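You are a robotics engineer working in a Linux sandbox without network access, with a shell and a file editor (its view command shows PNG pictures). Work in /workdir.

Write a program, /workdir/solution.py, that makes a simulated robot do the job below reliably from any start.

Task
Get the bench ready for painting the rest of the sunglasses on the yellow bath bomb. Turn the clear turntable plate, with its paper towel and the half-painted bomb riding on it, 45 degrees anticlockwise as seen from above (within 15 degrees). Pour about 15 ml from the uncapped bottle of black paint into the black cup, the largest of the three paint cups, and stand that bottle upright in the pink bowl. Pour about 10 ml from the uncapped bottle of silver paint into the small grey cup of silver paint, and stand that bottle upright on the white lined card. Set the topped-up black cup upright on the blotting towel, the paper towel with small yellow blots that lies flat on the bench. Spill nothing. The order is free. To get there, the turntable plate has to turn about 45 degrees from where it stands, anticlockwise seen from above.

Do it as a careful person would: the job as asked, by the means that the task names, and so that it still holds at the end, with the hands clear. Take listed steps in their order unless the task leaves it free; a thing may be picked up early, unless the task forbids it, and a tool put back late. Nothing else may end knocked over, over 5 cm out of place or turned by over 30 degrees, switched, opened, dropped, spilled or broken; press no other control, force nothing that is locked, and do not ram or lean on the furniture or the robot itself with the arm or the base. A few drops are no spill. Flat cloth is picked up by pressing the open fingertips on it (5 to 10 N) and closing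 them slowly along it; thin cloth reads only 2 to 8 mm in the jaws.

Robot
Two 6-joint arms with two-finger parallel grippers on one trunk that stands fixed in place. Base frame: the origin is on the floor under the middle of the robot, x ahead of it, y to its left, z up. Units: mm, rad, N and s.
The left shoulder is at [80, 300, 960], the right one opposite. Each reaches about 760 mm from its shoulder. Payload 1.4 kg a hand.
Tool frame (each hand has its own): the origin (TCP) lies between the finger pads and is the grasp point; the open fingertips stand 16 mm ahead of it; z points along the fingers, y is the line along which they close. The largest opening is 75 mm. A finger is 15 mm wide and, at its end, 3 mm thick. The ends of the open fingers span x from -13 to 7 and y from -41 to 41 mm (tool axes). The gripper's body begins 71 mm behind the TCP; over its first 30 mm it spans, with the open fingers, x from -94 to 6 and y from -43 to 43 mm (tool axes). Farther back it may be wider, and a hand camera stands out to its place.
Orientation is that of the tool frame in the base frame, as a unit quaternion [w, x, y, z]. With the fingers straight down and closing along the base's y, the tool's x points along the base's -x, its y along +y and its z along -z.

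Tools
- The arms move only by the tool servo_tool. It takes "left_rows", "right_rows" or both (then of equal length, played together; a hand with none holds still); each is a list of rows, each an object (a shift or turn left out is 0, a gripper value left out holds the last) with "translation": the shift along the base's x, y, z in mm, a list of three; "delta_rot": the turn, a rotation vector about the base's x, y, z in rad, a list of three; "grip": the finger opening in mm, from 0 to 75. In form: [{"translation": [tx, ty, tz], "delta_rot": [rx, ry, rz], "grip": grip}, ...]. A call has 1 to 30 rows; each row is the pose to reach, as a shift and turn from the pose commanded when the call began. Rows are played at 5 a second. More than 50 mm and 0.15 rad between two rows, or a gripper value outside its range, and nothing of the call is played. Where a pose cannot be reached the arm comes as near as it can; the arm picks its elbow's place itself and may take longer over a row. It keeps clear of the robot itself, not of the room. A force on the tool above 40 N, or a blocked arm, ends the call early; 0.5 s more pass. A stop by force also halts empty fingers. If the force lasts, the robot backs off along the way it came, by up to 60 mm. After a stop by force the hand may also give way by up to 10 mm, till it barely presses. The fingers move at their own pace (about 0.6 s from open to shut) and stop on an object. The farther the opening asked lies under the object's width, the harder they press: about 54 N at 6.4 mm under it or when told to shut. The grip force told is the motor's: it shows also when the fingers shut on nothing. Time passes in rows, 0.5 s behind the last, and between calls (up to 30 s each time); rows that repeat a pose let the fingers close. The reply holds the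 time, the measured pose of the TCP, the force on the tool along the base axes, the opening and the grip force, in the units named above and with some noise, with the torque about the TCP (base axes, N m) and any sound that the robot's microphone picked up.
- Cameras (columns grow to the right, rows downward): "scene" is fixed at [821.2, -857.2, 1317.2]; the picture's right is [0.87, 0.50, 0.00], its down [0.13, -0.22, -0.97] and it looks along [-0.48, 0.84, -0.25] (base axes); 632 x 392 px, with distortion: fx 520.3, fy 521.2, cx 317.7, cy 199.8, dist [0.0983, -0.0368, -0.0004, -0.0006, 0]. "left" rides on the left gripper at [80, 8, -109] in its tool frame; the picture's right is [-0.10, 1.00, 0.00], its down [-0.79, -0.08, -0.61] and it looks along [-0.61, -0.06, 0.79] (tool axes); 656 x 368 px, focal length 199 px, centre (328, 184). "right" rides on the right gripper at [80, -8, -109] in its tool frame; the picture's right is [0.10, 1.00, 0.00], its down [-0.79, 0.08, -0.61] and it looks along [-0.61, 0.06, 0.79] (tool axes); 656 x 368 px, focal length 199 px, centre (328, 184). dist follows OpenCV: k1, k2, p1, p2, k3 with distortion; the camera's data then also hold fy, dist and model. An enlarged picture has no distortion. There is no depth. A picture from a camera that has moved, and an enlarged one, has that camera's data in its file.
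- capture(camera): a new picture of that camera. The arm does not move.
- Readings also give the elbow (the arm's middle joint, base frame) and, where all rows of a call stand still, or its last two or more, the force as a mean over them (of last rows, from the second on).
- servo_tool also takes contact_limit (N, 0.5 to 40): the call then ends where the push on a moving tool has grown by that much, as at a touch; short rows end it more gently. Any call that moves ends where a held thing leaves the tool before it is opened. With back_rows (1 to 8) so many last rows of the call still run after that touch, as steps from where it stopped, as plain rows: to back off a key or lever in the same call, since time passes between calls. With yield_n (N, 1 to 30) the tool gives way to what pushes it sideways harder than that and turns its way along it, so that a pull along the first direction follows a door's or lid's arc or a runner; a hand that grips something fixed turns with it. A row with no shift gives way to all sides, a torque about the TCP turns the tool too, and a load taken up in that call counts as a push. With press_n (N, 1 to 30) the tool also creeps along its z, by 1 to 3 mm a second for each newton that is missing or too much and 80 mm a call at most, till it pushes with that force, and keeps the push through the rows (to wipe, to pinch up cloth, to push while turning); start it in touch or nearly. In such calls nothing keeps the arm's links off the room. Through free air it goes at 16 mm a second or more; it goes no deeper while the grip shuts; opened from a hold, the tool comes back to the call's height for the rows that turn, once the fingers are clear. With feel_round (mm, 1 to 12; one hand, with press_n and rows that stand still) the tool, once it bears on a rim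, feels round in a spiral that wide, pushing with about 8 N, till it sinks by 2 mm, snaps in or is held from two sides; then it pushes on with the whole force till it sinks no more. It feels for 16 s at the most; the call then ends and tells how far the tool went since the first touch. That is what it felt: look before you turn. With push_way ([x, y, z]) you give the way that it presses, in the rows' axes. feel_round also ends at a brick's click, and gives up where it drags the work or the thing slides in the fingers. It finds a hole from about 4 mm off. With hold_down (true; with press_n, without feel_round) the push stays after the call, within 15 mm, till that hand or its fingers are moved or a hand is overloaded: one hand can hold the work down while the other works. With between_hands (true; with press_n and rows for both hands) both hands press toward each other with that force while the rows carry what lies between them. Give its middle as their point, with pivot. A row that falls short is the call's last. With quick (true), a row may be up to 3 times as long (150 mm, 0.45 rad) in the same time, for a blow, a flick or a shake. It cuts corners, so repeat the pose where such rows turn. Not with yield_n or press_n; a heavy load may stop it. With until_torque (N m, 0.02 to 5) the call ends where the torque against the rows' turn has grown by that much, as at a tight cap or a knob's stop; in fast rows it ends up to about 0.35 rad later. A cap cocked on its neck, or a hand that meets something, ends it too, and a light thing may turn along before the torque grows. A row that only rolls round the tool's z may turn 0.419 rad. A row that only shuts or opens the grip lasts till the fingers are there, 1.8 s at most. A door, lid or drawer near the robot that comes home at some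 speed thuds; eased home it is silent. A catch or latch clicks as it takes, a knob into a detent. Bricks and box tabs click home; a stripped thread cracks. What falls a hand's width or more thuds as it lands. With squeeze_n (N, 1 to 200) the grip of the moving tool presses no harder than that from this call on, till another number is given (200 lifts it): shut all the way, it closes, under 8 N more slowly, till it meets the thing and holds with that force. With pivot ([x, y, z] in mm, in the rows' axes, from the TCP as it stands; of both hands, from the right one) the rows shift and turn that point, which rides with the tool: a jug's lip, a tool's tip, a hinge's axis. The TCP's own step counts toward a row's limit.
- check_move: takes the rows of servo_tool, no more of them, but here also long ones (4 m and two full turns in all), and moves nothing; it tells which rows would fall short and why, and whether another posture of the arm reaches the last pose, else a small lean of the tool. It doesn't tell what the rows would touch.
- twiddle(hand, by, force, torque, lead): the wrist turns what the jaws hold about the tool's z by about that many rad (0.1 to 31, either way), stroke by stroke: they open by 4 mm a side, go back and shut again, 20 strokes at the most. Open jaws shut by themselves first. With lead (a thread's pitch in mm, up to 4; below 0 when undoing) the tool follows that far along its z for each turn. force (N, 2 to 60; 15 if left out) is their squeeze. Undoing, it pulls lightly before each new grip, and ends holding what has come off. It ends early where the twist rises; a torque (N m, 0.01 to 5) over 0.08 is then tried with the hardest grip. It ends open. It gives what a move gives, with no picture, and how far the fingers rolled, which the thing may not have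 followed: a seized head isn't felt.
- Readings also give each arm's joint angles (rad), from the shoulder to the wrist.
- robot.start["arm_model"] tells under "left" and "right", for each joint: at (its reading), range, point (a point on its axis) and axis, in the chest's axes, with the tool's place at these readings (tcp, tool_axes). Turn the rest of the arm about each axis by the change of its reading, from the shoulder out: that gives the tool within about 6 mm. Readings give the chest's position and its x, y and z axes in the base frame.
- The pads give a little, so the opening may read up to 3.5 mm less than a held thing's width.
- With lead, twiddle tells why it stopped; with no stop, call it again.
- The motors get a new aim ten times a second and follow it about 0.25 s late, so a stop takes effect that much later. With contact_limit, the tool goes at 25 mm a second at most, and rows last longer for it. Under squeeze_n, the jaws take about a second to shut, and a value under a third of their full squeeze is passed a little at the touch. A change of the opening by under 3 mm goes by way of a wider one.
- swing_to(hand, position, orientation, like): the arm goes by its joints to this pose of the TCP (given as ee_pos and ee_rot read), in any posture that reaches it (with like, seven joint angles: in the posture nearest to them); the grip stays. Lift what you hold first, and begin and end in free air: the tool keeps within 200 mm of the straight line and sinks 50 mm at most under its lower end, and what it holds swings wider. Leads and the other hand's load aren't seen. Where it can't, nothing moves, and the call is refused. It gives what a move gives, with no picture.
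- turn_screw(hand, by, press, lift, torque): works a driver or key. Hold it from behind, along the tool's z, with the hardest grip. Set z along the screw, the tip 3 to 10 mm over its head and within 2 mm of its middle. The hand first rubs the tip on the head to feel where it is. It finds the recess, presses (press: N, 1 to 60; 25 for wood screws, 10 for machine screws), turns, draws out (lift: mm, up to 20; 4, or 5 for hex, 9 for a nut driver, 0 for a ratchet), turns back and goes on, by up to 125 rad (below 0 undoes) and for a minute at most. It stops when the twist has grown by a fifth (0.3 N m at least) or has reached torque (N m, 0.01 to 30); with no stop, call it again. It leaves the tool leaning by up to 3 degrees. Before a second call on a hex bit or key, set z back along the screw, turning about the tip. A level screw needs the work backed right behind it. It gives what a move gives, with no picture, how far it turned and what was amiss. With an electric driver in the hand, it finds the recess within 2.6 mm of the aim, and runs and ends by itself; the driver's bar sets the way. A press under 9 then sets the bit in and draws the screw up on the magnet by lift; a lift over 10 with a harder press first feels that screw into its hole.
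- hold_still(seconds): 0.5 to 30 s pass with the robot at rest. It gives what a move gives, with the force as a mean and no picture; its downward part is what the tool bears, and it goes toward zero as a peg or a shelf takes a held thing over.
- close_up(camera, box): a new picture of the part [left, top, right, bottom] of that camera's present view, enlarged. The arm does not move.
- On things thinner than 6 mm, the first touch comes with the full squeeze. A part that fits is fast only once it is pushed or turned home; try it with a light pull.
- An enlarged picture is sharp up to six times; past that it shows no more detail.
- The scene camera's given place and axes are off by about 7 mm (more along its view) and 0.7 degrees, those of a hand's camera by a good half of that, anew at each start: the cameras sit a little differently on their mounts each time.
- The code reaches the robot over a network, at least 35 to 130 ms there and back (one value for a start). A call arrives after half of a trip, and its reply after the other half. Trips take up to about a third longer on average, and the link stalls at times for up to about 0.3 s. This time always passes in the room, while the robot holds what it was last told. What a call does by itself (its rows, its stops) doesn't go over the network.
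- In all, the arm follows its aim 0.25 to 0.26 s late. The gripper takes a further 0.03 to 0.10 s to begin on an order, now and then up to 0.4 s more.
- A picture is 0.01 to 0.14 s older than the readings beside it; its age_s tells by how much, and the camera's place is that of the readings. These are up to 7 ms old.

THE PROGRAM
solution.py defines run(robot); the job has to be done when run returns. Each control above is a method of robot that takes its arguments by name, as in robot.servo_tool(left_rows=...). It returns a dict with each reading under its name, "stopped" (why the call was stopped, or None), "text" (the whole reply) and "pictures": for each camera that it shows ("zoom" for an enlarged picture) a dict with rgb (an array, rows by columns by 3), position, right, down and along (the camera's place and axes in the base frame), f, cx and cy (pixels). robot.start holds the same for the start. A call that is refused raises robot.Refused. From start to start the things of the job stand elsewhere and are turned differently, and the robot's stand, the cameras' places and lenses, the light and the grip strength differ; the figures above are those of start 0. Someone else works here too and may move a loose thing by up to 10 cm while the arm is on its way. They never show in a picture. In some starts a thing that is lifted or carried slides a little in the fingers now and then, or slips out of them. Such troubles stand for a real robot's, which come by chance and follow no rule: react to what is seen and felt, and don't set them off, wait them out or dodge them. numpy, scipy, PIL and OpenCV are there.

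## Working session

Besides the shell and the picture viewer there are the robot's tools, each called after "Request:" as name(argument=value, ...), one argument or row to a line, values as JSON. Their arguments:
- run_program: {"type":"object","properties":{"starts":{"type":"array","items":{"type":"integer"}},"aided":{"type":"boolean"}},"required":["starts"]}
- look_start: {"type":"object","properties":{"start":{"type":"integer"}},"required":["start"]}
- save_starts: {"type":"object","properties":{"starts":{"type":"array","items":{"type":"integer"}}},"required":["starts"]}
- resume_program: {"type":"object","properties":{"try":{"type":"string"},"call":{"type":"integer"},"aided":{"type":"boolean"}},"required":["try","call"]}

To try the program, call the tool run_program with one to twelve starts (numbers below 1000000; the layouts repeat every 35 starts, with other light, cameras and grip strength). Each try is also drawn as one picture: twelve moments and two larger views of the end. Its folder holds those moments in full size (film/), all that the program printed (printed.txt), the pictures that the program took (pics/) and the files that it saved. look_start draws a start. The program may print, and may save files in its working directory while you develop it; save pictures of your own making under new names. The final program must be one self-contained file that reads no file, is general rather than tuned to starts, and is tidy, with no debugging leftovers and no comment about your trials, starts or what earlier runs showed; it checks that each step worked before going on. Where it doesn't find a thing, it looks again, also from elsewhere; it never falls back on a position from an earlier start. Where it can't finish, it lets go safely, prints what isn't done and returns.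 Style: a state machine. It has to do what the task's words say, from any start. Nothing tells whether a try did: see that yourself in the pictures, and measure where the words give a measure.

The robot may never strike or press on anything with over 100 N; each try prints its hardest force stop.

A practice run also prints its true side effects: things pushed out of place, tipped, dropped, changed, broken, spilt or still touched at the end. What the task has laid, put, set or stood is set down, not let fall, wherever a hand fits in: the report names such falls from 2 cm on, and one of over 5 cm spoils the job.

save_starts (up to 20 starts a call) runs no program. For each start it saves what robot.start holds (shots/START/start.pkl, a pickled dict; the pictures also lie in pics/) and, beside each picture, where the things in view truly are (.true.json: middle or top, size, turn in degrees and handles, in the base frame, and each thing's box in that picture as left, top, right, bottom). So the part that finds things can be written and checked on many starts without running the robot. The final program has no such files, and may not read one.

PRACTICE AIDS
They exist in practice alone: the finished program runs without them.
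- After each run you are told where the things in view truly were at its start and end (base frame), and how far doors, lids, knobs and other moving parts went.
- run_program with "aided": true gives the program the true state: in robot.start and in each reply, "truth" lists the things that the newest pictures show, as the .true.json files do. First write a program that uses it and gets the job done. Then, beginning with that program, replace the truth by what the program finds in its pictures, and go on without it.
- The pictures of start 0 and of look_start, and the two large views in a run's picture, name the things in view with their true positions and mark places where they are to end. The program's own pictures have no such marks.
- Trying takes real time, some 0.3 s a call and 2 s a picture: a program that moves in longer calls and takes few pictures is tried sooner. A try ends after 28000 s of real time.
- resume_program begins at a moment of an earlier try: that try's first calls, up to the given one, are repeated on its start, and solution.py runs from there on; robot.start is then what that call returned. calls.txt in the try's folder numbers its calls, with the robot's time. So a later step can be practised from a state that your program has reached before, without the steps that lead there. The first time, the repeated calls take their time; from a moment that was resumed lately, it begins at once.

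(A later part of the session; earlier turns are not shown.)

```bash
cd /workdir && cat src/p6*.py
```

```text
# ---------------------------------------------------------------- keeping track of the bench

SURVEY = np.array([[0.0, 0.05, -0.35, -0.1, 0.0, 0.0], [0.45, 0.42, -0.6, -0.1, -0.6, 1.7],
                   [-0.2, 0.5, -0.7, -0.1, -0.6, 2.0], [0.0, 0.75, -1.05, -0.4, -0.1, 1.2],
                   [-0.5, 0.2, -0.45, -0.1, 0.0, 0.3], [0.5, 0.45, -0.8, -0.1, 0.0, -0.5],
                   [0.2, 0.5, -0.7, -0.1, 0.6, -2.0], [-0.45, 0.42, -0.6, -0.1, 0.6, -1.7]])
# Name, shape, and how far ahead it is looked for.
SOUGHT = [("turntable", TURNTABLE, 900), ("blotting towel", BLOTTER, 900), ("pink bowl", BOWL, 690),
          ("card", CARD, 690), ("black cup", BLACK_CUP, 690), ("silver cup", SILVER_CUP, 690),
          ("black bottle", BOTTLE, 690), ("silver bottle", BOTTLE, 690), ("lid", LID, 690), ("other lid", LID, 690)]
LEAST_LIKENESS, LEAST_AGREEMENT, LEAST_FIT, GOOD_FIT = 0.35, 0.42, 0.5, 0.7
FARTHEST_MOVE = 130.0
MOST_LOOKS = 5


class Bench:
    """The robot's two arms, its cameras, and what these have shown of the bench."""

    def __init__(self, robot):
        self.link = Link(robot)
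        self.arms = [Arm(self.link, hand) for hand in HANDS]
        self.things = {}
        self.doubted = []
        self.watchful = True
        self.map = self.scene_pose = self.planner = None

    def other(self, arm):
        return self.arms[1 - self.arms.index(arm)]

    def standing(self, *left_out):
        return self.planner.others(*left_out, *(arm.load for arm in self.arms))

    def go(self, arm, posture):
        arm.follow(self.planner.route(arm, posture, self.other(arm)), LOADED if arm.load else FAST)

    def park(self, arm):
        if np.abs(arm.joints - PARKED).max() > 0.1:
            self.go(arm, PARKED)

    def survey(self, swing):
        """Maps the bench top and calibrates the arms, from postures swung aside so far. Returns the views taken."""
        arms = self.arms
        follow_together(arms, [arm.solve(straight(arm.pose, shift(0, 0, max(1030 - arm.pose[2, 3], 0)) @ arm.pose))
                               for arm in arms])
        shots, close_ups, readings = [[], []], [[], []], {}
        for k, posture in enumerate(SURVEY + [swing, 0, 0, 0, 0, 0]):
            follow_together(arms, [joint_line(arm.joints, posture) for arm in arms])
            views = [View(self.link.picture(camera)) for camera in [*HANDS] + ["scene"] * (k == 0)]
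            readings.update((view, [arm.read_joints for arm in arms]) for view in views)
            for arm, view, taken, enlarged in zip(arms, views, shots, close_ups):
                taken.append((arm.read_joints, view))
                if k in (1, 2, 6):
                    enlarged.append(View(self.link.enlarged(arm.hand, FINGERTIP_BOX)))
        follow_together(arms, [joint_line(arm.joints, PARKED) for arm in arms])
        views = list(readings)
        register(views)
        calibrate(arms, [fingertips_in_camera(v, arm.width) for v, arm in zip(close_ups, arms)], shots, views)
        self.scene_pose = views[2].pose
        views = [view for view in views if view.located]
        for view in views:
            for arm, q in zip(arms, readings[view]):
                for part in arm_parts(arm.base, q + arm.offset, arm.width, arm.mount):
                    view.hide(part)
        self.map = BenchMap(views)
        return views

    def find_things(self, views):
        found = {}
        for name, shape, ahead in SOUGHT:
            pose, fit = search(shape, views, (300, -780), (ahead, 680), found.values())
            if fit > LEAST_LIKENESS:
                found[name] = Thing(name, shape, refine(shape, views, pose)[0])
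            elif shape is not LID:
                raise Trouble(f"the {name} was not found")
        black, silver = found["black bottle"], found["silver bottle"]
        if paint_darkness(black, views) < paint_darkness(silver, views):
            black.pose, silver.pose = silver.pose, black.pose
        self.things = found
        self.planner = Planner(list(found.values()), find_clutter(views, found.values()))

    def hide_arms(self, view):
        for arm in self.arms:
            for part in arm.parts():
                view.hide(part)
            if arm.load:
                view.cover(view.free, carry(arm.pose @ arm.hold, arm.load.shape.skin()))

    def doubt(self, thing):
        if thing not in self.doubted and not thing.lost:
            self.doubted.append(thing)

    def view(self, arm=None):
        """A picture from the arm's camera, or else the scene camera, placed on the map.
        It corrects the arm's pose, and casts doubt on things whose place it shows bare."""
        view = View(self.link.picture(arm.hand if arm else "scene"), arm.pose @ arm.mount if arm else self.scene_pose)
        self.hide_arms(view)
        self.map.locate(view)
        if view.located:
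            if arm:
                arm.saw_from(view.pose)
            for thing in self.standing():
                from_above = view.eye[2] - BENCH > max(120, 0.25 * norm(view.eye - thing.place))
                if from_above and bare_share(thing, view) > thing.shape.most_bare + 0.15 * thing.false_alarms:
                    self.doubt(thing)
        return view

    def watch(self, *arms):
        """Makes sure through the given cameras that nothing has moved. Returns the last view."""
        views = [self.view(arm) for arm in arms]
        if self.doubted and self.watchful:
            raise Moved(f"the {self.doubted[0].name} does not show where it was")
        return views[-1]

    def watch_all(self):
        self.watch(None, *self.arms)

    def close_up(self, arm, view, points):
        """An enlarged picture of the points, from where the arm has just taken the view."""
        pixels = view.project(points)
        low, high = pixels.min(0), pixels.max(0)
        size = np.clip(1.25 * ((high - low) / view.size).max(), 1 / 6, 1) * view.size
        corner = np.clip((low + high - size) / 2, 0, view.size - size)
        box = np.r_[corner, corner + size].round().astype(int).tolist()
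        close = View(self.link.enlarged(arm.hand, box), view.pose)
        close.bench_tone = view.bench_tone
        self.hide_arms(close)
        return close

    def looks(self, arm, thing, near):
        """Looks for the thing from one lookout after another, and yields the close-ups in which it is found."""
        views = []
        for posture in itertools.islice(self.planner.lookouts(arm, thing, near), MOST_LOOKS):
            try:
                self.go(arm, posture)
            except NoRoom:
                continue
            view = self.view(arm)
            if not view.located:
                continue
            views.append(view)
            taken = [other for other in self.standing(thing)
                     if not (other.shape.floor or thing.shape.floor or other in self.doubted)]
            pose, fit = search(thing.shape, views, thing.place[:2] - FARTHEST_MOVE, thing.place[:2] + FARTHEST_MOVE,
                               taken, thing.place[2])
            close = self.close_up(arm, view, carry(pose, thing.shape.skin()))
            pose, agreement = refine(thing.shape, [close], pose)
            if fit > LEAST_LIKENESS and agreement > LEAST_AGREEMENT:
                if thing in self.doubted:
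                    self.doubted.remove(thing)
                    thing.false_alarms += norm(pose[:2, 3] - thing.place[:2]) < 4
                thing.pose, thing.lost = pose, False
                yield close

    def inspect(self, arm, thing, near=None):
        """Finds the thing anew."""
        if next(self.looks(arm, thing, arm.joints if near is None else near), None) is None:
            thing.lost = True
            self.doubted = [other for other in self.doubted if other is not thing]
            raise Trouble(f"the {thing.name} was not found standing")

    def gauge(self, arm, cup, near):
        """Finds the cup anew, and returns how much paint it holds."""
        for close in self.looks(arm, cup, near):
            level = paint_level(cup, close)
            if level:
                return millilitres(cup, level)
        raise Trouble(f"the paint in the {cup.name} could not be seen")

    def fit_near(self, arm, view, shape, pose, edges, spread):
        """Fits a thing that the arm's view shows near by, by the given kind of edges."""
        points, normals = edges(shape, (np.linalg.inv(pose) @ view.pose)[:3, 3])
        close = self.close_up(arm, view, carry(pose, np.r_[points + 0.5 * spread[2] * UP, points - 2 * spread[2] * UP]))
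        return fit_edges((points, normals), close, pose, spread)

    def sight(self, arm, thing):
        """Corrects the place of a thing that stands right before the fingers."""
        pose, fit = self.fit_near(arm, self.watch(arm), thing.shape, thing.pose, side_edges, STANDING)
        if fit < LEAST_FIT or norm((pose - thing.pose)[:2, 3]) > 8:
            self.doubt(thing)
            raise Moved(f"the {thing.name} does not show before the fingers")
        thing.pose[:2, 3] = pose[:2, 3]

    def check_load(self, arm):
        """Looks at how the load sits in the fingers. If it has slid far, the plan no longer holds."""
        if not arm.is_holding():
            raise Trouble(f"the {arm.load.name} is not in the fingers")
        view = self.watch(arm)
        shape, held = arm.load.shape, arm.pose @ arm.hold
        pose, fit = self.fit_near(arm, view, shape, held, HANDLING[shape].edges, HELD)
        waist = shift(0, 0, 0.7 * shape.height)
        change = step_between(np.eye(4), np.linalg.inv(held @ waist) @ pose @ waist)
        slide = np.abs(change / [3, 3, 1.5, 3 * DEG, DEG, DEG]).max()
        if fit > LEAST_FIT and slide > (1 if fit > GOOD_FIT else 2):
            arm.hold = np.linalg.inv(arm.pose) @ pose
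            if slide > 3:
                raise Moved(f"the {arm.load.name} has slid in the fingers")
```

```bash
cd /workdir && cat src/p5*.py src/p4*.py
```

```text
# ---------------------------------------------------------------- driving an arm

FINGERTIP = np.array([6.5, 0.0, 16.5])
FINGERTIP_BOX = [235, 110, 421, 214]
JOINT_FRICTION = np.array([3.0, 8.0, 6.0, 5.0, 6.0, 4.5]) / 1000


class Link:
    """The robot, and its newest readings."""

    def __init__(self, robot):
        self.robot, self.reply = robot, robot.start

    def play(self, aims, **options):
        """Leads each arm through its list of aims."""
        self.reply = self.robot.servo_tool(**{arm.hand + "_rows": arm.rows(own) for arm, own in aims.items()}, **options)
        for arm, own in aims.items():
            arm.aim = arm.read_pose if self.reply["stopped"] else own[-1]
        if self.reply["stopped"]:
            raise Trouble(f"a move was stopped: {self.reply['stopped']}")

    def wait(self, seconds):
        self.reply = self.robot.hold_still(seconds=seconds)

    def picture(self, camera):
        return self.robot.capture(camera=camera)["pictures"][camera]

    def enlarged(self, camera, box):
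        return self.robot.close_up(camera=camera, box=box)["pictures"]["zoom"]


class Arm:
    """One arm. Its joints and poses are the true ones: readings plus what the pictures have shown."""

    def __init__(self, link, hand):
        self.link, self.hand = link, hand
        self.base = self.read_base = shift(60, 300 * HANDS[hand], 960)
        self.offset = self.usual_offset = np.zeros(6)
        self.drive = self.sag = np.zeros(6)
        self.aim = self.read_pose
        self.mount = np.linalg.inv(self.aim) @ camera_pose(link.reply["pictures"][hand])
        self.opening = OPEN
        self.load = None
        self.hold = None

    @property
    def read_joints(self):
        return joints_of(self.hand, self.link.reply)

    @property
    def read_pose(self):
        return tool_pose(self.read_base, self.read_joints)

    @property
    def joints(self):
        return self.read_joints + self.offset

    @property
    def pose(self):
        return self.tool(self.joints)

    @property
    def width(self):
        return self.link.reply[self.hand + "_width"]

    def is_holding(self):
        return self.opening == 0 and self.width > 12

    def holds_well(self):
        """Whether the fingers are still near where the load is meant to be gripped."""
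        return norm((HANDLING[self.load.shape].grips - np.linalg.inv(self.hold))[:, :3, 3]).min() < 9

    def tool(self, q):
        return tool_pose(self.base, q)

    def solve(self, poses):
        return solve_joints(self.base, poses)

    def room(self, q):
        return joint_room(q - self.offset)

    def parts(self):
        return arm_parts(self.base, self.joints, self.width, self.mount)

    def balls(self, q, opening):
        return np.concatenate(arm_parts(self.base, q, opening, self.mount), -2)

    def bulk(self, q):
        """The balls of the arm with its fingers as they are, and of its load."""
        if self.load is None:
            return self.balls(q, max(self.opening, self.width))
        return np.concatenate([self.balls(q, self.width), carry_balls(self.tool(q) @ self.hold, self.load.shape.balls)], -2)

    def rows(self, aims):
        return [{"translation": step[:3].tolist(), "delta_rot": step[3:].tolist(), "grip": float(self.opening)}
                for step in step_between(self.aim, np.array(aims))]

    def send(self, aims, **options):
        self.link.play({self: aims}, **options)

    def paced(self, path, pace):
        """Splits a path of postures into calls, each of which sets off and ends softly."""
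        speed, stride = pace
        tools = self.tool(path)
        steps = step_between(tools[:-1], tools[1:])
        effort = np.max([norm(steps[:, :3]), 290 * norm(steps[:, 3:]),
                         220 * np.abs(np.diff(path, axis=0)).max(1)], 0)
        along = np.r_[0, np.cumsum(effort + 1e-6)]
        calls = int(along[-1] / stride) + 1
        rows = np.arange(int(5 * along[-1] / calls / speed) + 4)
        shares = np.minimum(np.minimum(rows, rows[::-1]) + 0.5, 3)
        done = (np.arange(calls)[:, None] + np.cumsum(shares) / shares.sum()) / calls
        return np.stack([np.interp(done * along[-1], along, q) for q in path.T], -1)

    def aims(self, postures):
        """Aims for the postures. Each joint is led by as much as its friction and the load keep it back."""
        leads = []
        for change in np.diff(postures, axis=0, prepend=[self.joints]):
            self.drive = np.clip(self.drive + change / 0.005, -1, 1)
            leads.append(JOINT_FRICTION * self.drive + self.sag)
        return list(tool_pose(self.read_base, postures - self.offset + leads))

    def follow(self, path, pace):
        for postures in self.paced(path, pace):
            aims = self.aims(postures)
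            self.send(aims + aims[-1:])
            self.sag = np.clip(self.sag + 0.7 * (postures[-1] - self.joints), -0.025, 0.025)

    def move(self, *poses, pace=STEADY):
        """Moves the tool along straight lines."""
        self.follow(self.solve(straight(self.pose, *poses)), pace)

    def settle(self, goal, within=1.3):
        """Brings the tool closely to a goal that is near."""
        for _ in range(3):
            miss = step_between(self.pose, goal)
            if norm(miss[:3]) > within or norm(miss[3:]) > 0.6 * DEG * within:
                self.move(goal, pace=GENTLE)

    def grip(self, opening, **options):
        self.opening = opening
        self.send([self.aim] * 3, **options)

    def saw_from(self, camera):
        """Takes over the camera pose that a located picture has shown."""
        def misfit(extra):
            miss = step_between(self.tool(self.read_joints + self.usual_offset + extra),
                                camera @ np.linalg.inv(self.mount))
            return np.r_[miss[:3] / 0.15, miss[3:] / (0.08 * DEG), extra / (0.6 * DEG)]
        self.offset = self.usual_offset + least_squares(misfit, np.zeros(6)).x


def follow_together(arms, paths):
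    """Plays a path with each arm at the same time."""
    for calls in itertools.zip_longest(*(arm.paced(path, FAST) for arm, path in zip(arms, paths))):
        calls = [[arm.aim] if postures is None else arm.aims(postures) for arm, postures in zip(arms, calls)]
        count = max(map(len, calls)) + 1
        arms[0].link.play({arm: aims + aims[-1:] * (count - len(aims)) for arm, aims in zip(arms, calls)})


def fingertips_in_camera(views, opening):
    """Rays to the two fingertips and how far these are apart, from close-ups against the bench."""
    grey = blur(np.max([view.rgb.mean(-1) for view in views], 0).astype(np.float32), 1.0)
    dark = grey < (np.percentile(grey, 60) + np.percentile(grey[-20:], 10)) / 2
    labels, count = ndimage.label(dark)
    if count < 2:
        raise Trouble("the fingertips do not show in the hand's camera")
    tips = []
    for finger in 1 + np.argsort(-np.bincount(labels.ravel())[1:])[:2]:
        pixels = np.argwhere(labels == finger)[:, ::-1]
        top = pixels[:, 1].min()
        tips.append([pixels[pixels[:, 1] <= top + 4, 0].mean(), top])
    return views[0].rays(np.array(tips)), opening + 3.3


def mount_from_tips(rotation, rays, apart):
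    """The camera's pose in the tool, given its turn and the rays to the two fingertips."""
    ways = rays @ rotation.T
    ways /= norm(ways[:, ::2])[:, None]
    mount = shift(*(FINGERTIP - ways.mean(0) * apart / abs(ways[0, 1] - ways[1, 1])))
    mount[:3, :3] = rotation
    return mount


# How far these may be off: an arm's joints, its camera's turn, its base's place and turn.
ARM_SPREAD = np.repeat([2.5 * DEG, 0.35 * DEG, 8.0, 1 * DEG], [6, 3, 3, 3])


def calibrate(arms, tips, shots, views):
    """Fits each arm's joint offsets, camera mount and base to the registered views, and these to scale."""
    middle = np.array([550.0, 0.0, BENCH])

    def in_base(x, pose):
        out = turn("z", x[0] * DEG) @ shift(*-middle) @ pose
        out[:3, 3] = middle + (1 + x[1] / 100) * out[:3, 3] + [10 * x[2], 10 * x[3], 0]
        return out

    def builds(x):
        for arm, tip, error in zip(arms, tips, x[4:].reshape(len(arms), -1) * ARM_SPREAD):
            turned = nudge(arm.mount, np.r_[0, 0, 0, error[6:9]])
            yield error[:6], mount_from_tips(turned[:3, :3], *tip), nudge(arm.read_base, error[9:])

    def misfit(x):
        out = [x[4:]]
        for (offset, mount, base), taken in zip(builds(x), shots):
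            readings, poses = zip(*((q, in_base(x, view.pose)) for q, view in taken if view.located))
            miss = step_between(tool_pose(base, readings + offset) @ mount, np.array(poses))
            out.append((miss / np.repeat([0.6, 0.15 * DEG], 3)).ravel())
        return np.concatenate(out)

    if min(sum(view.located for _, view in taken) for taken in shots) < 4:
        raise Trouble("too few pictures show the bench top")
    fit = least_squares(misfit, np.zeros(4 + len(arms) * len(ARM_SPREAD)), loss="soft_l1", f_scale=3.0)
    for arm, (offset, mount, base) in zip(arms, list(builds(fit.x))):
        arm.offset = arm.usual_offset = offset
        arm.mount, arm.base = mount, base
    for view in views:
        view.pose = view.expected = in_base(fit.x, view.pose) if view.located else view.expected


# ---------------------------------------------------------------- planning

LEAST_GAP, LEAST_ROOM = 3.0, 0.05
# A pace is a speed, and how far the tool goes before its readings are looked at again.
FAST, LOADED, STEADY, GENTLE = (190.0, 950.0), (130.0, 650.0), (90.0, 450.0), (60.0, 11.0)
HEADINGS = np.arange(0, 360, 10) * DEG
PARKED = np.array([0.0, -0.45, 0.05, -0.15, 0.0, 0.0])
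LIP = np.array([10.0, 0.0, 103.0])
LIP_OVER_RIM, LIP_BEFORE_MIDDLE = 22.0, 8.0
FIRST_TILT, SAFE_TILT, MOST_TILT = 40 * DEG, 75 * DEG, 94 * DEG
PLATE_SIDE, PLATE_TOP, PLATE_RUN_UP = 76.0, 20.0, 10.0
PLATE_PUSHED_AT = np.array([-50.0, PLATE_SIDE + 5, 15.0])


def pointing(heading, pitch):
    """Tool poses with the fingers along a heading, pitched down from level, closing level."""
    return turn("z", heading) @ turn("y", pitch - np.pi / 2) @ FINGERS_DOWN


def side_grips(pitches, heights):
    """Tool poses in a round thing's own frame."""
    pitch, height = combinations(pitches, heights)
    return shift(0, 0, height) @ pointing(0, pitch * DEG)


@dataclass
class Handling:
    """How a kind of thing is gripped. The way in is a series of shifts from the grip, in the thing's frame.
    The leans are those at which it can be carried, the edges those by which it is followed in the fingers."""
    grips: np.ndarray
    way_in: np.ndarray
    pace: tuple
    lift: float
    opening: float
    squeeze: float
    leans: tuple
    edges: callable


HANDLING = {BOTTLE: Handling(side_grips([26, 30, 36, 43, 50], [46, 52, 58]), shift([-60, -30, 0], 0, [78, 39, 0]),
                             STEADY, lift=75.0, opening=66.0, squeeze=50.0, leans=(0, 20, 40), edges=ring_edges),
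            BLACK_CUP: Handling(side_grips([38, 40, 43, 47, 52, 60, 70], [26]), shift([-55, -40, 0], 0, [65, 2, 0]),
                                GENTLE, lift=35.0, opening=OPEN, squeeze=20.0, leans=(0,), edges=low_edges)}
BOMB = Shape(wall=((50, 0), (50, 55)))
STREAM = Shape(wall=((13, 0), (13, LIP_OVER_RIM + 4)))


def pouring_pose(cup, heading, spin, tilt):
    """A bottle's poses over the cup, tilted toward a heading, and spun about its own axis."""
    height = cup.shape.height + LIP_OVER_RIM + 125 * np.maximum(np.cos(tilt) - np.cos(78 * DEG), 0)
    return (shift(*cup.place) @ turn("z", heading) @ shift(-LIP_BEFORE_MIDDLE, 0, height)
            @ turn("y", tilt) @ shift(*-LIP) @ turn("z", spin))


def pushing_pose(plate, turned, orientation, clear=0.0):
    """Tool poses with the shut fingertips at the bare side of the plate, or clear of it, once it has turned so far."""
    tip = carry(plate.pose @ turn("z", turned) @ shift(0, clear, 0), PLATE_PUSHED_AT[None])[..., 0, :]
    return shift(*np.moveaxis(tip, -1, 0)) @ orientation @ shift(-1, 0, -14)


def strain(margin, least):
    """A cost that grows as a margin shrinks, and has no bound below the least margin."""
    return np.where(margin > least, 4 * least / np.maximum(margin, least), np.inf)


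def look_up(table, *indices):
    return ndimage.map_coordinates(table, indices, order=1, mode="nearest")


def apart(balls, others):
    """The least gap between sets of balls and one other set."""
    gap = np.full(balls.shape[:-2], np.inf)
    for other in others:
        gap = np.minimum(gap, (norm(balls[..., :3] - other[:3]) - balls[..., 3]).min(-1) - other[3])
    return gap


def coarse(balls):
    """Fewer and larger balls that fill the same space."""
    balls = balls.reshape(-1, 4)
    balls = balls[np.argsort(-balls[:, 3])]
    return balls[np.unique(balls[:, :3] // 25, axis=0, return_index=True)[1]] + [0, 0, 0, 12]


def rising(arm, pose, height, inward):
    """Postures from the pose up toward a height, and by a share of that toward the shoulder, while in reach."""
    rise = max(height - pose[2, 3], 0)
    way = (arm.base - pose)[:2, 3]
    first = shift(0, 0, min(rise, 20)) @ pose
    q = arm.solve(straight(pose, first, shift(*way / norm(way) * inward * max(rise - 20, 0), rise) @ pose))
    room = arm.room(q)
    return q[np.logical_and.accumulate(room >= min(room[0], LEAST_ROOM))]


class Planner:
    """Knows what stands on the bench, and picks the ways of working that leave the most room."""

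    def __init__(self, things, clutter):
        self.things = things
        self.clutter = (ndimage.distance_transform_edt(~clutter) - 0.5) * CLUTTER_GRID.cell

    def gap(self, balls, things):
        """The least gap between each set of balls and the given things or the clutter."""
        centres = balls[..., :3]
        cells = (centres - [*CLUTTER_GRID.low, BENCH]) / CLUTTER_GRID.cell
        distance = look_up(self.clutter, *np.moveaxis(cells, -1, 0))
        for thing in things:
            if thing.shape.wall:
                local = centres - thing.place
                distance = np.minimum(distance, look_up(thing.shape.distances, local[..., 2], norm(local[..., :2])))
        return (distance - balls[..., 3]).min(-1)

    def others(self, *left_out):
        return [thing for thing in self.things if thing not in left_out]

    def cost(self, arm, q, opening, things):
        """The cost of each of several series of postures."""
        cost = strain(arm.room(q).min(-1), LEAST_ROOM)
        possible = np.flatnonzero(np.isfinite(cost))
        for some in np.array_split(possible, len(possible) * q.shape[1] // 3000 + 1):
            if len(some):
                balls = arm.balls(q[some], opening)
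                over_bench = (balls[..., 2] - 1.25 * balls[..., 3]).min(-1) - BENCH
                cost[some] += strain(np.minimum(self.gap(balls, things), 1.5 * over_bench).min(-1), LEAST_GAP)
        return cost

    def costs(self, arm, series, grips, opening, things):
        """The costs, by grip and series, of leading a thing through several series of poses."""
        return np.array([self.cost(arm, arm.solve(series @ grip), opening, things) for grip in grips])

    def stands(self, arm, thing, grips, spots, extra=0.0):
        """For each grip, the least cost of taking or leaving the thing at one of the spots, and its pose."""
        spot, heading = combinations(np.arange(len(spots)), HEADINGS)
        poses = shift(*np.transpose(spots))[spot] @ turn("z", heading)
        handling = HANDLING[thing.shape]
        way = np.concatenate([straight(*handling.way_in, spacing=50), shift(0, 0, [handling.lift])])
        costs = self.costs(arm, poses[:, None] @ way, grips, handling.opening, self.others(thing))
        costs += grips[:, 2, 3:] / 12 + np.broadcast_to(extra, len(spots))[spot]
        return costs.min(1), poses[costs.argmin(1)]

    def pours(self, arm, bottle, cup, grips):
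        """For each grip, the least cost of pouring into the cup, and the heading and spin for it."""
        heading, spin = combinations(HEADINGS, HEADINGS)
        tilts = np.linspace(FIRST_TILT, MOST_TILT, 5)
        series = pouring_pose(cup, heading[:, None], spin[:, None], tilts)
        stream = Thing("stream", STREAM, shift(0, 0, cup.shape.height) @ cup.pose)
        costs = self.costs(arm, series, grips, 2 * BOTTLE.radius, self.others(bottle) + [stream])
        balls = carry_balls(series[spin == 0], BOTTLE.balls)
        costs += np.repeat(strain(self.gap(balls, self.others(bottle, cup)).min(-1), 2 * LEAST_GAP), len(HEADINGS))
        return costs.min(1), np.c_[heading, spin][costs.argmin(1)]

    def pushes(self, arm, plate, angle):
        """The least cost of pushing the plate round by the angle, and the tool's orientation for it."""
        heading, pitch, roll = combinations(np.arange(-90, -6, 7.5) * DEG, np.r_[22:40:2, 40:71:6] * DEG,
                                            np.arange(-105, 106, 15) * DEG)
        orientations = pointing(heading + yaw(plate.pose), pitch) @ turn("z", roll)
        turned = np.linspace(0, angle, 4)
        series = pushing_pose(plate, turned, orientations[:, None])
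        ends = shift(0, 0, 50) @ pushing_pose(plate, turned[[0, -1]], orientations[:, None], PLATE_RUN_UP)
        cost = self.cost(arm, arm.solve(np.concatenate([series, ends], 1)), 0.0,
                         self.others(plate) + [Thing("bomb", BOMB, plate.pose)])
        _, y, z, radius = carry_balls(np.linalg.inv(plate.pose @ turn("z", turned)) @ series,
                                      np.concatenate(finger_balls(0.0))).T
        on_towel = (np.minimum(PLATE_SIDE - y, PLATE_TOP + 6 - z) + radius).max((0, 1))
        cost += 2 * np.maximum(on_towel - 2, 0)
        return cost.min(), orientations[cost.argmin()]

    def free_spots(self, thing, goal=None):
        """Spots for the thing to stand on, well inside a goal or else round its old place, and a cost for each."""
        if goal is None:
            x, y = combinations(*[np.linspace(-75, 75, 7)] * 2)
            spots = thing.place + np.c_[x, y, 0 * x]
        elif goal.shape is BLOTTER:
            x, y = combinations(*(np.linspace(-1, 1, count) * (side / 2 - thing.shape.radius - 2)
                                  for side, count in zip(goal.shape.sides, (13, 5))))
            spots = carry(goal.pose, np.c_[x, y, np.full(len(x), goal.shape.floor)])
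        else:
            return [goal.place + goal.shape.floor * UP], 0.0
        gap = self.gap(carry_balls(shift(*spots.T), thing.shape.balls), self.others(thing))
        return spots, strain(gap, LEAST_GAP) + 2 * np.hypot(x / x.max(), y / y.max())

    def route(self, arm, goal, other):
        """Postures that take the arm over everything to the goal posture. A load leans no more than at the ends."""
        paths = []
        for height, inward in [(BENCH, 0)] + list(itertools.product((990, 1030, 1070, 1110, 1150), (0, 0.7))):
            first, last = (rising(arm, pose, height, inward) for pose in (arm.pose, arm.tool(goal)))
            for via in ([], [PARKED]) if arm.load is None else ([],):
                across = joint_line(first[-1], *via, last[-1])
                if arm.load:
                    held = arm.tool(across) @ arm.hold
                    held = levelled(held, np.linspace(*lean(held[[0, -1]]), len(held)))
                    across = arm.solve(held @ np.linalg.inv(arm.hold))
                paths.append(np.concatenate([first, across, last[::-1]]))
        costs = [self.route_cost(arm, path, coarse(other.bulk(other.joints))) for path in paths]
        if not np.isfinite(min(costs)):
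            raise NoRoom(f"no clear way was found for the {arm.hand} arm")
        return paths[np.argmin(costs)]

    def route_cost(self, arm, path, other_arm):
        """Margins count in full only away from the path's two ends, which are given."""
        tools = arm.tool(path)
        steps = step_between(tools[:-1], tools[1:])
        along = np.r_[0, np.cumsum(norm(steps[:, :3]) + 100 * norm(steps[:, 3:]))]
        inside = np.minimum(along, along[-1] - along)
        balls = arm.bulk(path)
        lowest = (balls[..., 2] - balls[..., 3]).min(-1) - BENCH
        gap = np.min([self.gap(balls, self.others(arm.load)), lowest, apart(balls, other_arm)], 0)
        room = arm.room(path)
        ends = [0, -1]
        if gap.min() < min(LEAST_GAP, gap[ends].min() - 1) or room.min() < min(0, room[ends].min() - 0.01):
            return np.inf
        aside = np.minimum(*(norm(tools[:, :2, 3] - tools[k, :2, 3]) for k in ends))
        tight = np.maximum(np.minimum(30, 0.4 * inside) - gap, 0).max()
        low = np.maximum(np.minimum(BOTTLE.height + 12, 3 * aside) - lowest, 0).max()
        return tight + 0.2 * low + along[-1] / 100

    def lookouts(self, arm, thing, near):
        """Postures from which the arm's camera looks down at the thing, past the hand and its load.
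        The first is the best, and near the given one; the later ones look from elsewhere and from farther off."""
        heading, nod, distance, column, row = combinations(
            HEADINGS, HANDLING[arm.load.shape].leans if arm.load else (0, 20, 40, 60),
            (170, 210, 270, 350, 450), (-0.6, 0.6) if arm.load else (-0.6, 0, 0.6), (-0.55, -0.25))
        grip = np.linalg.inv(arm.hold) if arm.load else pointing(0, 50 * DEG)
        cameras = turn("z", heading) @ turn("y", nod * DEG) @ grip @ arm.mount
        ways = np.einsum("nij,nj->ni", cameras[:, :3, :3], np.c_[column, row, np.ones(len(row))])
        ways /= norm(ways)[:, None]
        points = carry(thing.pose, thing.shape.marks[0].points[::2])
        cameras[:, :3, 3] = points.mean(0) - distance[:, None] * ways
        q = arm.solve(cameras @ np.linalg.inv(arm.mount))
        cost = (strain(arm.room(q), LEAST_ROOM) + np.abs(np.arcsin(-ways[:, 2]) / DEG - 52) / 8
                + 3 * np.abs(np.log(distance / (130 + 2.5 * thing.shape.radius))) + norm(q - near))
        q, eyes, distance, cost = (values[np.isfinite(cost)] for values in (q, cameras[:, :3, 3], distance, cost))
        balls = arm.bulk(q)
        lowest = (balls[:, 3:, 2] - balls[:, 3:, 3]).min(1) - BENCH
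        sights = points[:, None] + (eyes[:, None] - points)[:, :, None] * np.linspace(0.05, 0.6, 12)[:, None]
        hidden = self.gap(np.insert(sights, 3, 3.0, -1), self.others(thing, arm.load)) < 0
        cost += strain(np.minimum(self.gap(balls, self.others(arm.load)), lowest), 4 * LEAST_GAP)
        cost += np.maximum(BOTTLE.height + 12 - lowest, 0) / 20 + 8 * hidden.mean(1)
        while np.isfinite(cost).any():
            yield q[cost.argmin()]
            cost = np.where(norm(eyes - eyes[cost.argmin()]) < 120, np.inf, cost - distance / 150)
```

```bash
cd /workdir && cat src/p3*.py
```

```text
# ---------------------------------------------------------------- finding things

# Weights on a view's tones (brightness, red over green, green over blue): 1 is a clear contrast.
GREY, WHITE, BRIGHT = (-1.5, -2.2, -2.2), (2.2, -3.0, -3.0), (6.0, 0.0, 0.0)
PAINT, PINK, YELLOW = (-2.5, -2.5, -2.5), (0.0, 8.0, -8.0), (0.0, 0.0, 3.0)


@dataclass(eq=False)
class Mark:
    """Points at one height with a tone: an outline if they have normals, else a patch."""
    points: np.ndarray
    tone: tuple
    normals: np.ndarray = None
    gap: float = 3.0
    weight: float = 1.0


def round_mark(radius, z, tone, gap=3.0, weight=1.0, facing=1):
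    return Mark(circle(radius, z, 24), tone, circle(facing, 0, 24), gap, weight)


def oblong_mark(length, width, z, centre=(0, 0)):
    corners = np.array([(1, 1), (-1, 1), (-1, -1), (1, -1), (1, 1)]) * (length / 2, width / 2) + centre
    points = np.concatenate([np.linspace(a, b, 15)[1::2] for a, b in zip(corners, corners[1:])])
    normals = np.repeat([(0, 1, 0), (-1, 0, 0), (0, -1, 0), (1, 0, 0)], 7, 0)
    return Mark(np.c_[points, np.full(len(points), z)], WHITE, normals.astype(float), 6.0)


@dataclass(eq=False)
class Shape:
    """What a kind of thing looks like. The first mark is the outline by which it is measured.
    The body is points where it is not see-through; a share of these may still pass for bare bench.
    The wall is its radius at several heights, the arcs the level edges that show from the side."""
    marks: list = ()
    body: np.ndarray = None
    cell: float = 0.0
    wall: tuple = ()
    hollow: bool = False
    sides: tuple = ()
    symmetry: float = 0.0
    floor: float = 0.0
    arcs: tuple = ()
    most_bare: float = 0.15

    @property
    def radius(self):
        return min(self.sides) / 2 if self.sides else max(r for r, _ in self.wall)

    @property
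    def height(self):
        return self.wall[-1][1]

    def skin(self):
        if self.sides:
            return self.marks[0].points + 3 * self.marks[0].normals
        return np.concatenate([circle(r + 2, z, 16) for r, z in self.wall])

    def balls(self):
        radii, heights = np.transpose(self.wall)
        centres = np.concatenate([circle(np.interp(z, heights, radii) - 2, z, 10)
                                  for z in np.linspace(2, self.height - 2, int(self.height / 16) + 1)])
        return np.c_[centres, np.full(len(centres), 2.5)]

    def distances(self):
        """A table of distances to the wall, by height and by distance from the axis."""
        outline = [(0, self.wall[0][1]), *self.wall] + ([] if self.hollow else [(0, self.height)])
        outline = [np.round(outline).astype(np.int32)]
        free = cv2.polylines(np.ones((200, 220), np.uint8), outline, False, 0)
        return ndimage.distance_transform_edt(free if self.hollow else cv2.fillPoly(free, outline, 0))


def cup_shape(foot, rim, height):
    return Shape([round_mark(rim, height - 1, GREY), round_mark(foot, 1, GREY, weight=0.5),
                  Mark(circle(0.75 * rim, height - 1, 12), GREY, weight=0.5)],
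                 body=np.r_[circle(rim - 8, height - 6, 16), circle(foot - 4, 6, 16)], cell=2.0,
                 wall=((foot, 0), (rim - 2, height - 2), (rim, height)), arcs=((foot, 0, False), (rim, height, False)))


def sheet_shape(length, width, thickness):
    return Shape([oblong_mark(length, width, thickness / 2), Mark(circle(width / 3, 1, 8), WHITE, weight=0.5)],
                 body=oblong_mark(length - 24, width - 24, 1).points, cell=4.0,
                 sides=(length, width), symmetry=np.pi, floor=thickness, most_bare=0.22)


BOTTLE = Shape([round_mark(13.4, 88, BRIGHT, 1.8), round_mark(10, 88, BRIGHT, 1.8, facing=-1),
                round_mark(18, 3, PAINT, weight=0.7), Mark(circle(10, 8, 8), PAINT, weight=0.7)],
               body=np.r_[circle(12, 8, 12), circle(12, 20, 12)], cell=1.5,
               wall=((18.5, 0), (19.1, 72), (10.5, 87), (13.4, 87.3), (13.4, 89.3), (10.3, 89.5), (10.3, 103)),
               arcs=((18.7, 0.3, False), (13.4, 89.3, False), (13.4, 87.3, True),
                     (10.3, 87.3, False), (10.3, 87.3, True)), most_bare=0.6)
BLACK_CUP, SILVER_CUP = cup_shape(22, 35.2, 36), cup_shape(18.5, 29.2, 27)
CARD, BLOTTER = sheet_shape(127, 76, 2.0), sheet_shape(230, 152, 1.0)
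BOWL = Shape([round_mark(58, 49, PINK, 4.0), Mark(circle(40, 49, 12), PINK)], body=circle(47, 40), cell=3.0,
             wall=((22, 4), (38, 12), (49, 25), (55, 38), (58, 51)), hollow=True, floor=7.0)
LID = Shape([round_mark(13.5, 14, WHITE), Mark(circle(8, 14, 8), WHITE)], body=circle(5, 8, 12), cell=2.5,
            wall=((14, 0), (14, 16)), most_bare=0.5)
# The turntable shows by its towel and the bomb. Its origin is the pivot; the towel overhangs along -x.
TURNTABLE = Shape([oblong_mark(175, 138, 18, (-10, 2.8)), Mark(circle(22, 32, 8), YELLOW, weight=0.5),
                   Mark(circle(34, 33, 24) + [-4, 4, 0], YELLOW, circle(1, 0, 24), 5.0, 0.5)],
                  body=circle(50, 18), cell=4.0, wall=((120, 0), (120, 21), (45, 22), (45, 55)),
                  sides=(152, 152), symmetry=2 * np.pi, most_bare=0.5)


@dataclass(eq=False)
class Thing:
    name: str
    shape: Shape
    pose: np.ndarray
    lost: bool = False
    false_alarms: int = 0

    @property
    def place(self):
        return self.pose[:3, 3]


def toned(view, tone):
    return (view.tones - view.bench_tone) @ np.array(tone, np.float32)


def likeness(shape, views, grid, foot=BENCH):
    """How well the shape fits the views at each grid point (0 to 1), and at which turn."""
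    pad = int(max(norm(m.points[:, :2]).max() + m.gap for m in shape.marks) / grid.cell) + 2
    rows, columns = grid.shape
    wide = Grid(grid.low - pad * grid.cell, grid.xy[-1, -1] + (pad + 1) * grid.cell, grid.cell)
    yaws = np.arange(0, shape.symmetry or 1e-3, 5 * DEG)
    total = np.zeros((len(yaws), rows, columns), np.float32)

    def window(image, point):
        i, j = np.round(point[:2] / grid.cell).astype(int) + pad
        return image[i:i + rows, j:j + columns]

    for mark in shape.marks:
        z = foot + mark.points[0, 2]
        layers = [(v.from_above(toned(v, mark.tone), wide, z), v.from_above(v.free, wide, z) > 0.99) for v in views]
        if shape.symmetry:
            count = sum(seen for _, seen in layers).astype(np.float32)
            layers = [(sum(np.clip(tone, -0.3, 2) * seen for tone, seen in layers) / np.maximum(count, 1), count > 0)]
        for score, angle in zip(total, yaws):
            fit, shown = np.zeros((2, rows, columns), np.float32)
            gaps = 0 if mark.normals is None else mark.gap * mark.normals
            inner, outer = (carry(turn("z", angle), mark.points + side * gaps) for side in (-1, 1))
            for (tone, seen), (a, b) in itertools.product(layers, zip(inner, outer)):
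                both = window(seen, a) & window(seen, b)
                contrast = window(tone, a) - (0 if mark.normals is None else window(tone, b))
                fit += np.clip(contrast, -0.5, 1) * both
                shown += both
            score += mark.weight * fit / (shown + len(inner) * (0.1 + 0.03 * len(layers)))
    return total.max(0) / sum(m.weight for m in shape.marks), yaws[total.argmax(0)]


def search(shape, views, low, high, taken=(), foot=BENCH):
    """The likeliest pose of the shape in a part of the bench, clear of the taken things, and its likeness."""
    grid = Grid(low, high, shape.cell)
    score, yaws = likeness(shape, views, grid, foot)
    for other in taken:
        score[norm(grid.xy - other.place[:2]) < 0.7 * (other.shape.radius + shape.radius)] = 0
    best = np.unravel_index(score.argmax(), score.shape)
    return shift(*grid.xy[best], foot) @ turn("z", yaws[best]), score[best]


def edge_offsets(view, image, points, normals, reach):
    """For each point, how far along its normal the image falls most, by how much, and if all that shows."""
    along = np.linspace(-reach - 1.5, reach + 1.5, 61)
    lines = points[:, None] + along[:, None] * normals[:, None]
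    profile = view.at_points(image, lines)
    fall = -ndimage.gaussian_filter1d(profile, 2.0, axis=1, order=1)
    span = int(1.5 / (along[1] - along[0]))
    at = span + fall[:, span:-span].argmax(1)
    rows = np.arange(len(at))
    return along[at], profile[rows, at - span] - profile[rows, at + span], view.at_points(view.free, lines).min(1) > 0.99


def refine(shape, views, pose):
    """Fits the shape's outline closely. Returns the pose, and the share of the shown outline that agrees."""
    mark = shape.marks[0]
    images = [toned(view, mark.tone) for view in views]
    for reach, scale in ((mark.gap + 1.5, 1.5), (2.5, 0.5)):
        points, normals = carry(pose, mark.points), mark.normals @ pose[:3, :3].T
        moves = np.c_[normals[:, :2], np.cross(points - pose[:3, 3], normals)[:, 2] / 100]
        offsets, weights, shown = [], [], 0
        for view, image in zip(views, images):
            offset, contrast, seen = edge_offsets(view, image, points, normals, reach)
            across = norm(np.cross(points - view.eye, normals)) / norm(points - view.eye) ** 2
            sharp = np.minimum(view.f * across, 2.5)
            seen &= sharp > 0.3
            offsets.append(offset)
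            weights.append(seen * (contrast > 0.25) * sharp)
            shown += seen.sum()
        offsets, weights, moves = np.ravel(offsets), np.ravel(weights), np.tile(moves, (len(views), 1))
        step = np.zeros(3)
        for _ in range(8):
            trust = weights / (1 + ((offsets - moves @ step) / scale) ** 2)
            step = np.linalg.solve(moves.T * trust @ moves + 0.05 * np.eye(3), moves.T @ (trust * offsets))
        pose = nudge(pose, np.r_[step[:2], 0, 0, 0, step[2] / 100])
    agree = ((weights > 0) & (np.abs(offsets - moves @ step) < 0.35 * mark.gap + 0.2)).sum()
    return pose, agree / max(shown, 0.6 * len(points))


def side_edges(shape, eye):
    """Points and normals of the edges that a round thing shows to an eye beside it, in its own frame."""
    radii, heights = np.transpose(shape.wall)
    z = np.linspace(3, shape.height - 3, 22)
    r = np.interp(z, heights, radii)
    flare = np.clip(np.gradient(r, z), -1, 1)
    rows = [(side * np.arccos(r / norm(eye[:2])), r, z, 1, -flare) for side in (1, -1)]
    rows += [(np.linspace(-1.2, 1.2, 13) + behind * np.pi, radius, height, 0, 1) for radius, height, behind in shape.arcs]
    angle, r, z, out, up = np.concatenate([np.broadcast_arrays(*row) for row in rows], 1)
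    angle = angle + np.arctan2(eye[1], eye[0])
    normals = np.c_[out * np.cos(angle), out * np.sin(angle), up]
    return np.c_[r * np.cos(angle), r * np.sin(angle), z], normals / norm(normals)[:, None]


def low_edges(shape, eye):
    """The same, without the edges that the fingers lie against."""
    points, normals = side_edges(shape, eye)
    clear = np.abs(points[:, 1]) < 0.8 * shape.radius
    return points[clear], normals[clear]


def ring_edges(_, eye):
    """The same for the ring round a bottle's neck, which looks alike however the paint lies.
    Through the glass, its far side seems a little higher."""
    middle = carry(shift(0, 0, 88.3) @ turn("y", -2 * DEG), np.tile(circle(12.1), (2, 1)))
    normals = np.cross(np.cross(UP, middle), middle - eye) * np.repeat([1, -1], len(middle) // 2)[:, None]
    normals /= norm(normals)[:, None]
    return middle + norm(normals * (1.6, 1.6, 1.15))[:, None] * normals, normals


# How far a thing may be off in its own frame: along x, y and z, and in degrees about x and y.
STANDING, HELD = np.array([7, 7, 1.5, 0.3, 0.3]), np.array([5, 0.5, 10, 0.5, 5])


def fit_edges(edges, view, pose, spread):
    """Fits the edges of a round thing to a view from beside it. Returns its pose, and the fit (0 to 1)."""
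    points, normals = edges
    tones = blur(view.tones * np.float32([1, 2, 2]), 0.7)
    chance = np.random.default_rng(0)
    waist = points[:, 2].mean()
    finest = np.clip(np.ptp(points[:, 2]) / 50, 0.42, 0.8)

    def moved(steps):
        x, y, z, roll, pitch = steps.T
        return pose @ shift(x, y, z + waist) @ turn("y", pitch * DEG) @ turn("x", roll * DEG) @ shift(0, 0, -waist)

    best = np.zeros((1, 5))
    for scale, gap, kept in ((1, 2.6, 60), (0.4, 2, 30), (0.25, 1.5, 30), (0.15, 1.2, 20), (0.08, 1, 10), (0.05, 1, 10)):
        steps = best[chance.integers(len(best), size=2500)]
        steps = np.r_[best, steps + chance.normal(size=steps.shape) * np.maximum(scale * spread, 0.1)]
        inner, outer = (view.at_points(tones, carry(moved(steps), points + side * gap * finest * normals))
                        for side in (-1, 1))
        fit = np.tanh(norm(inner - outer) / 0.3).mean(1) - 0.05 * np.tanh(steps[:, [0, 4]] ** 2 / 60).sum(1)
        best = steps[np.argsort(-fit)[:kept]]
    return moved(np.median(best, 0)), fit.max()


def bare_share(thing, view):
    """How much of the thing's place looks like the bare bench around it."""
    ring = carry(thing.pose, circle(norm(thing.shape.skin()[:, :2]).max() + 12, 0, 48))[None]
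    body = carry(thing.pose, thing.shape.body)[None]
    tones = blur(view.tones, 0.7)
    around = view.at_points(tones, ring)[view.at_points(view.bare() * view.free, ring) > 0.99]
    shown = view.at_points(tones, body)[view.at_points(view.free, body) > 0.99]
    bench = np.median(around, 0) if len(around) > 3 else view.bench_tone
    return (np.abs(shown - bench) < [0.18, 0.04, 0.04]).all(-1).sum() / (len(shown) + 5)


def inner_radius(cup, z):
    (foot, _), (top, height) = cup.shape.wall[:2]
    return foot - 0.9 + (top - foot) * z / height


def millilitres(cup, level):
    """What a cup holds up to a level."""
    low, high = inner_radius(cup, 0), inner_radius(cup, level)
    return np.pi * level * (low ** 2 + low * high + high ** 2) / 3000


def in_sight(cup, points, eye):
    """Which points on a cup's inner wall face the eye, and show through the cup's mouth."""
    points, ways = points - cup.place, eye - points
    at_rim = points + ways * (cup.shape.height - points[..., 2:]) / ways[..., 2:]
    facing = -(points * ways)[..., :2].sum(-1) / (norm(points[..., :2]) * norm(ways[..., :2]))
    return (facing > 0.3) & (norm(at_rim[..., :2]) < cup.shape.radius - 5)


def paint_level(cup, view):
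    """The height of the paint on the cup's far wall, if it shows: the first change of colour from the rim down."""
    heights = np.arange(cup.shape.height - 2.5, 4, -0.1)
    points = cup.place + np.array([circle(inner_radius(cup, z), z, 144) for z in heights])
    tones = view.at_points(blur(view.tones * np.float32([1, 2, 2]), 1.0), points)
    seen = in_sight(cup, points, view.eye) & (view.at_points(view.free, points) > 0.99)
    change = np.array([norm(np.median(step[both], 0)) if both.sum() > 12 else 0.0
                       for step, both in zip(tones[8:] - tones[:-8], seen[8:] & seen[:-8])])
    first = np.argmax(change > 0.05)
    if first == 0:
        return None
    return heights[8 + np.argmax(change > 0.5 * change[:first + 6].max())]


def paint_darkness(bottle, views):
    """How much darker than the bench the lower part of a bottle looks."""
    points = carry(bottle.pose, circle(8, 8, 8))[None]
    return -np.median(np.concatenate([(v.at_points(v.tones, points)[..., 0] - v.bench_tone[0])
                                      [v.at_points(v.free, points) > 0.99] for v in views]))


CLUTTER_GRID = Grid((200, -900), (930, 900), 6.0)
CLUTTER_LEVELS = BENCH + np.arange(0, 216, 6.0)


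def find_clutter(views, things):
    """Cells above the bench that other objects may fill: no view sees through them to bare bench."""
    shape = CLUTTER_GRID.shape + CLUTTER_LEVELS.shape
    empty, filled = np.zeros((2,) + shape)
    for view in views:
        bare = view.free * view.bare()
        other = view.free - bare
        for thing in things:
            view.cover(other, carry(thing.pose, thing.shape.skin()))
            if thing.shape in (CARD, BLOTTER):
                view.cover(bare, carry(thing.pose, thing.shape.skin()), 1)
        for k, z in enumerate(CLUTTER_LEVELS):
            empty[..., k] += view.from_above(bare, CLUTTER_GRID, z)
            filled[..., k] += view.from_above(other, CLUTTER_GRID, z)
    cells = np.logical_and.accumulate((filled > 1.5) & (empty < 0.5 + 0.12 * filled), -1)
    front = np.argmax((empty[..., 0] > 2 * filled[..., 0] + 1).mean(1) > 0.6)
    cells[:front + 3] = False
    return cells
```

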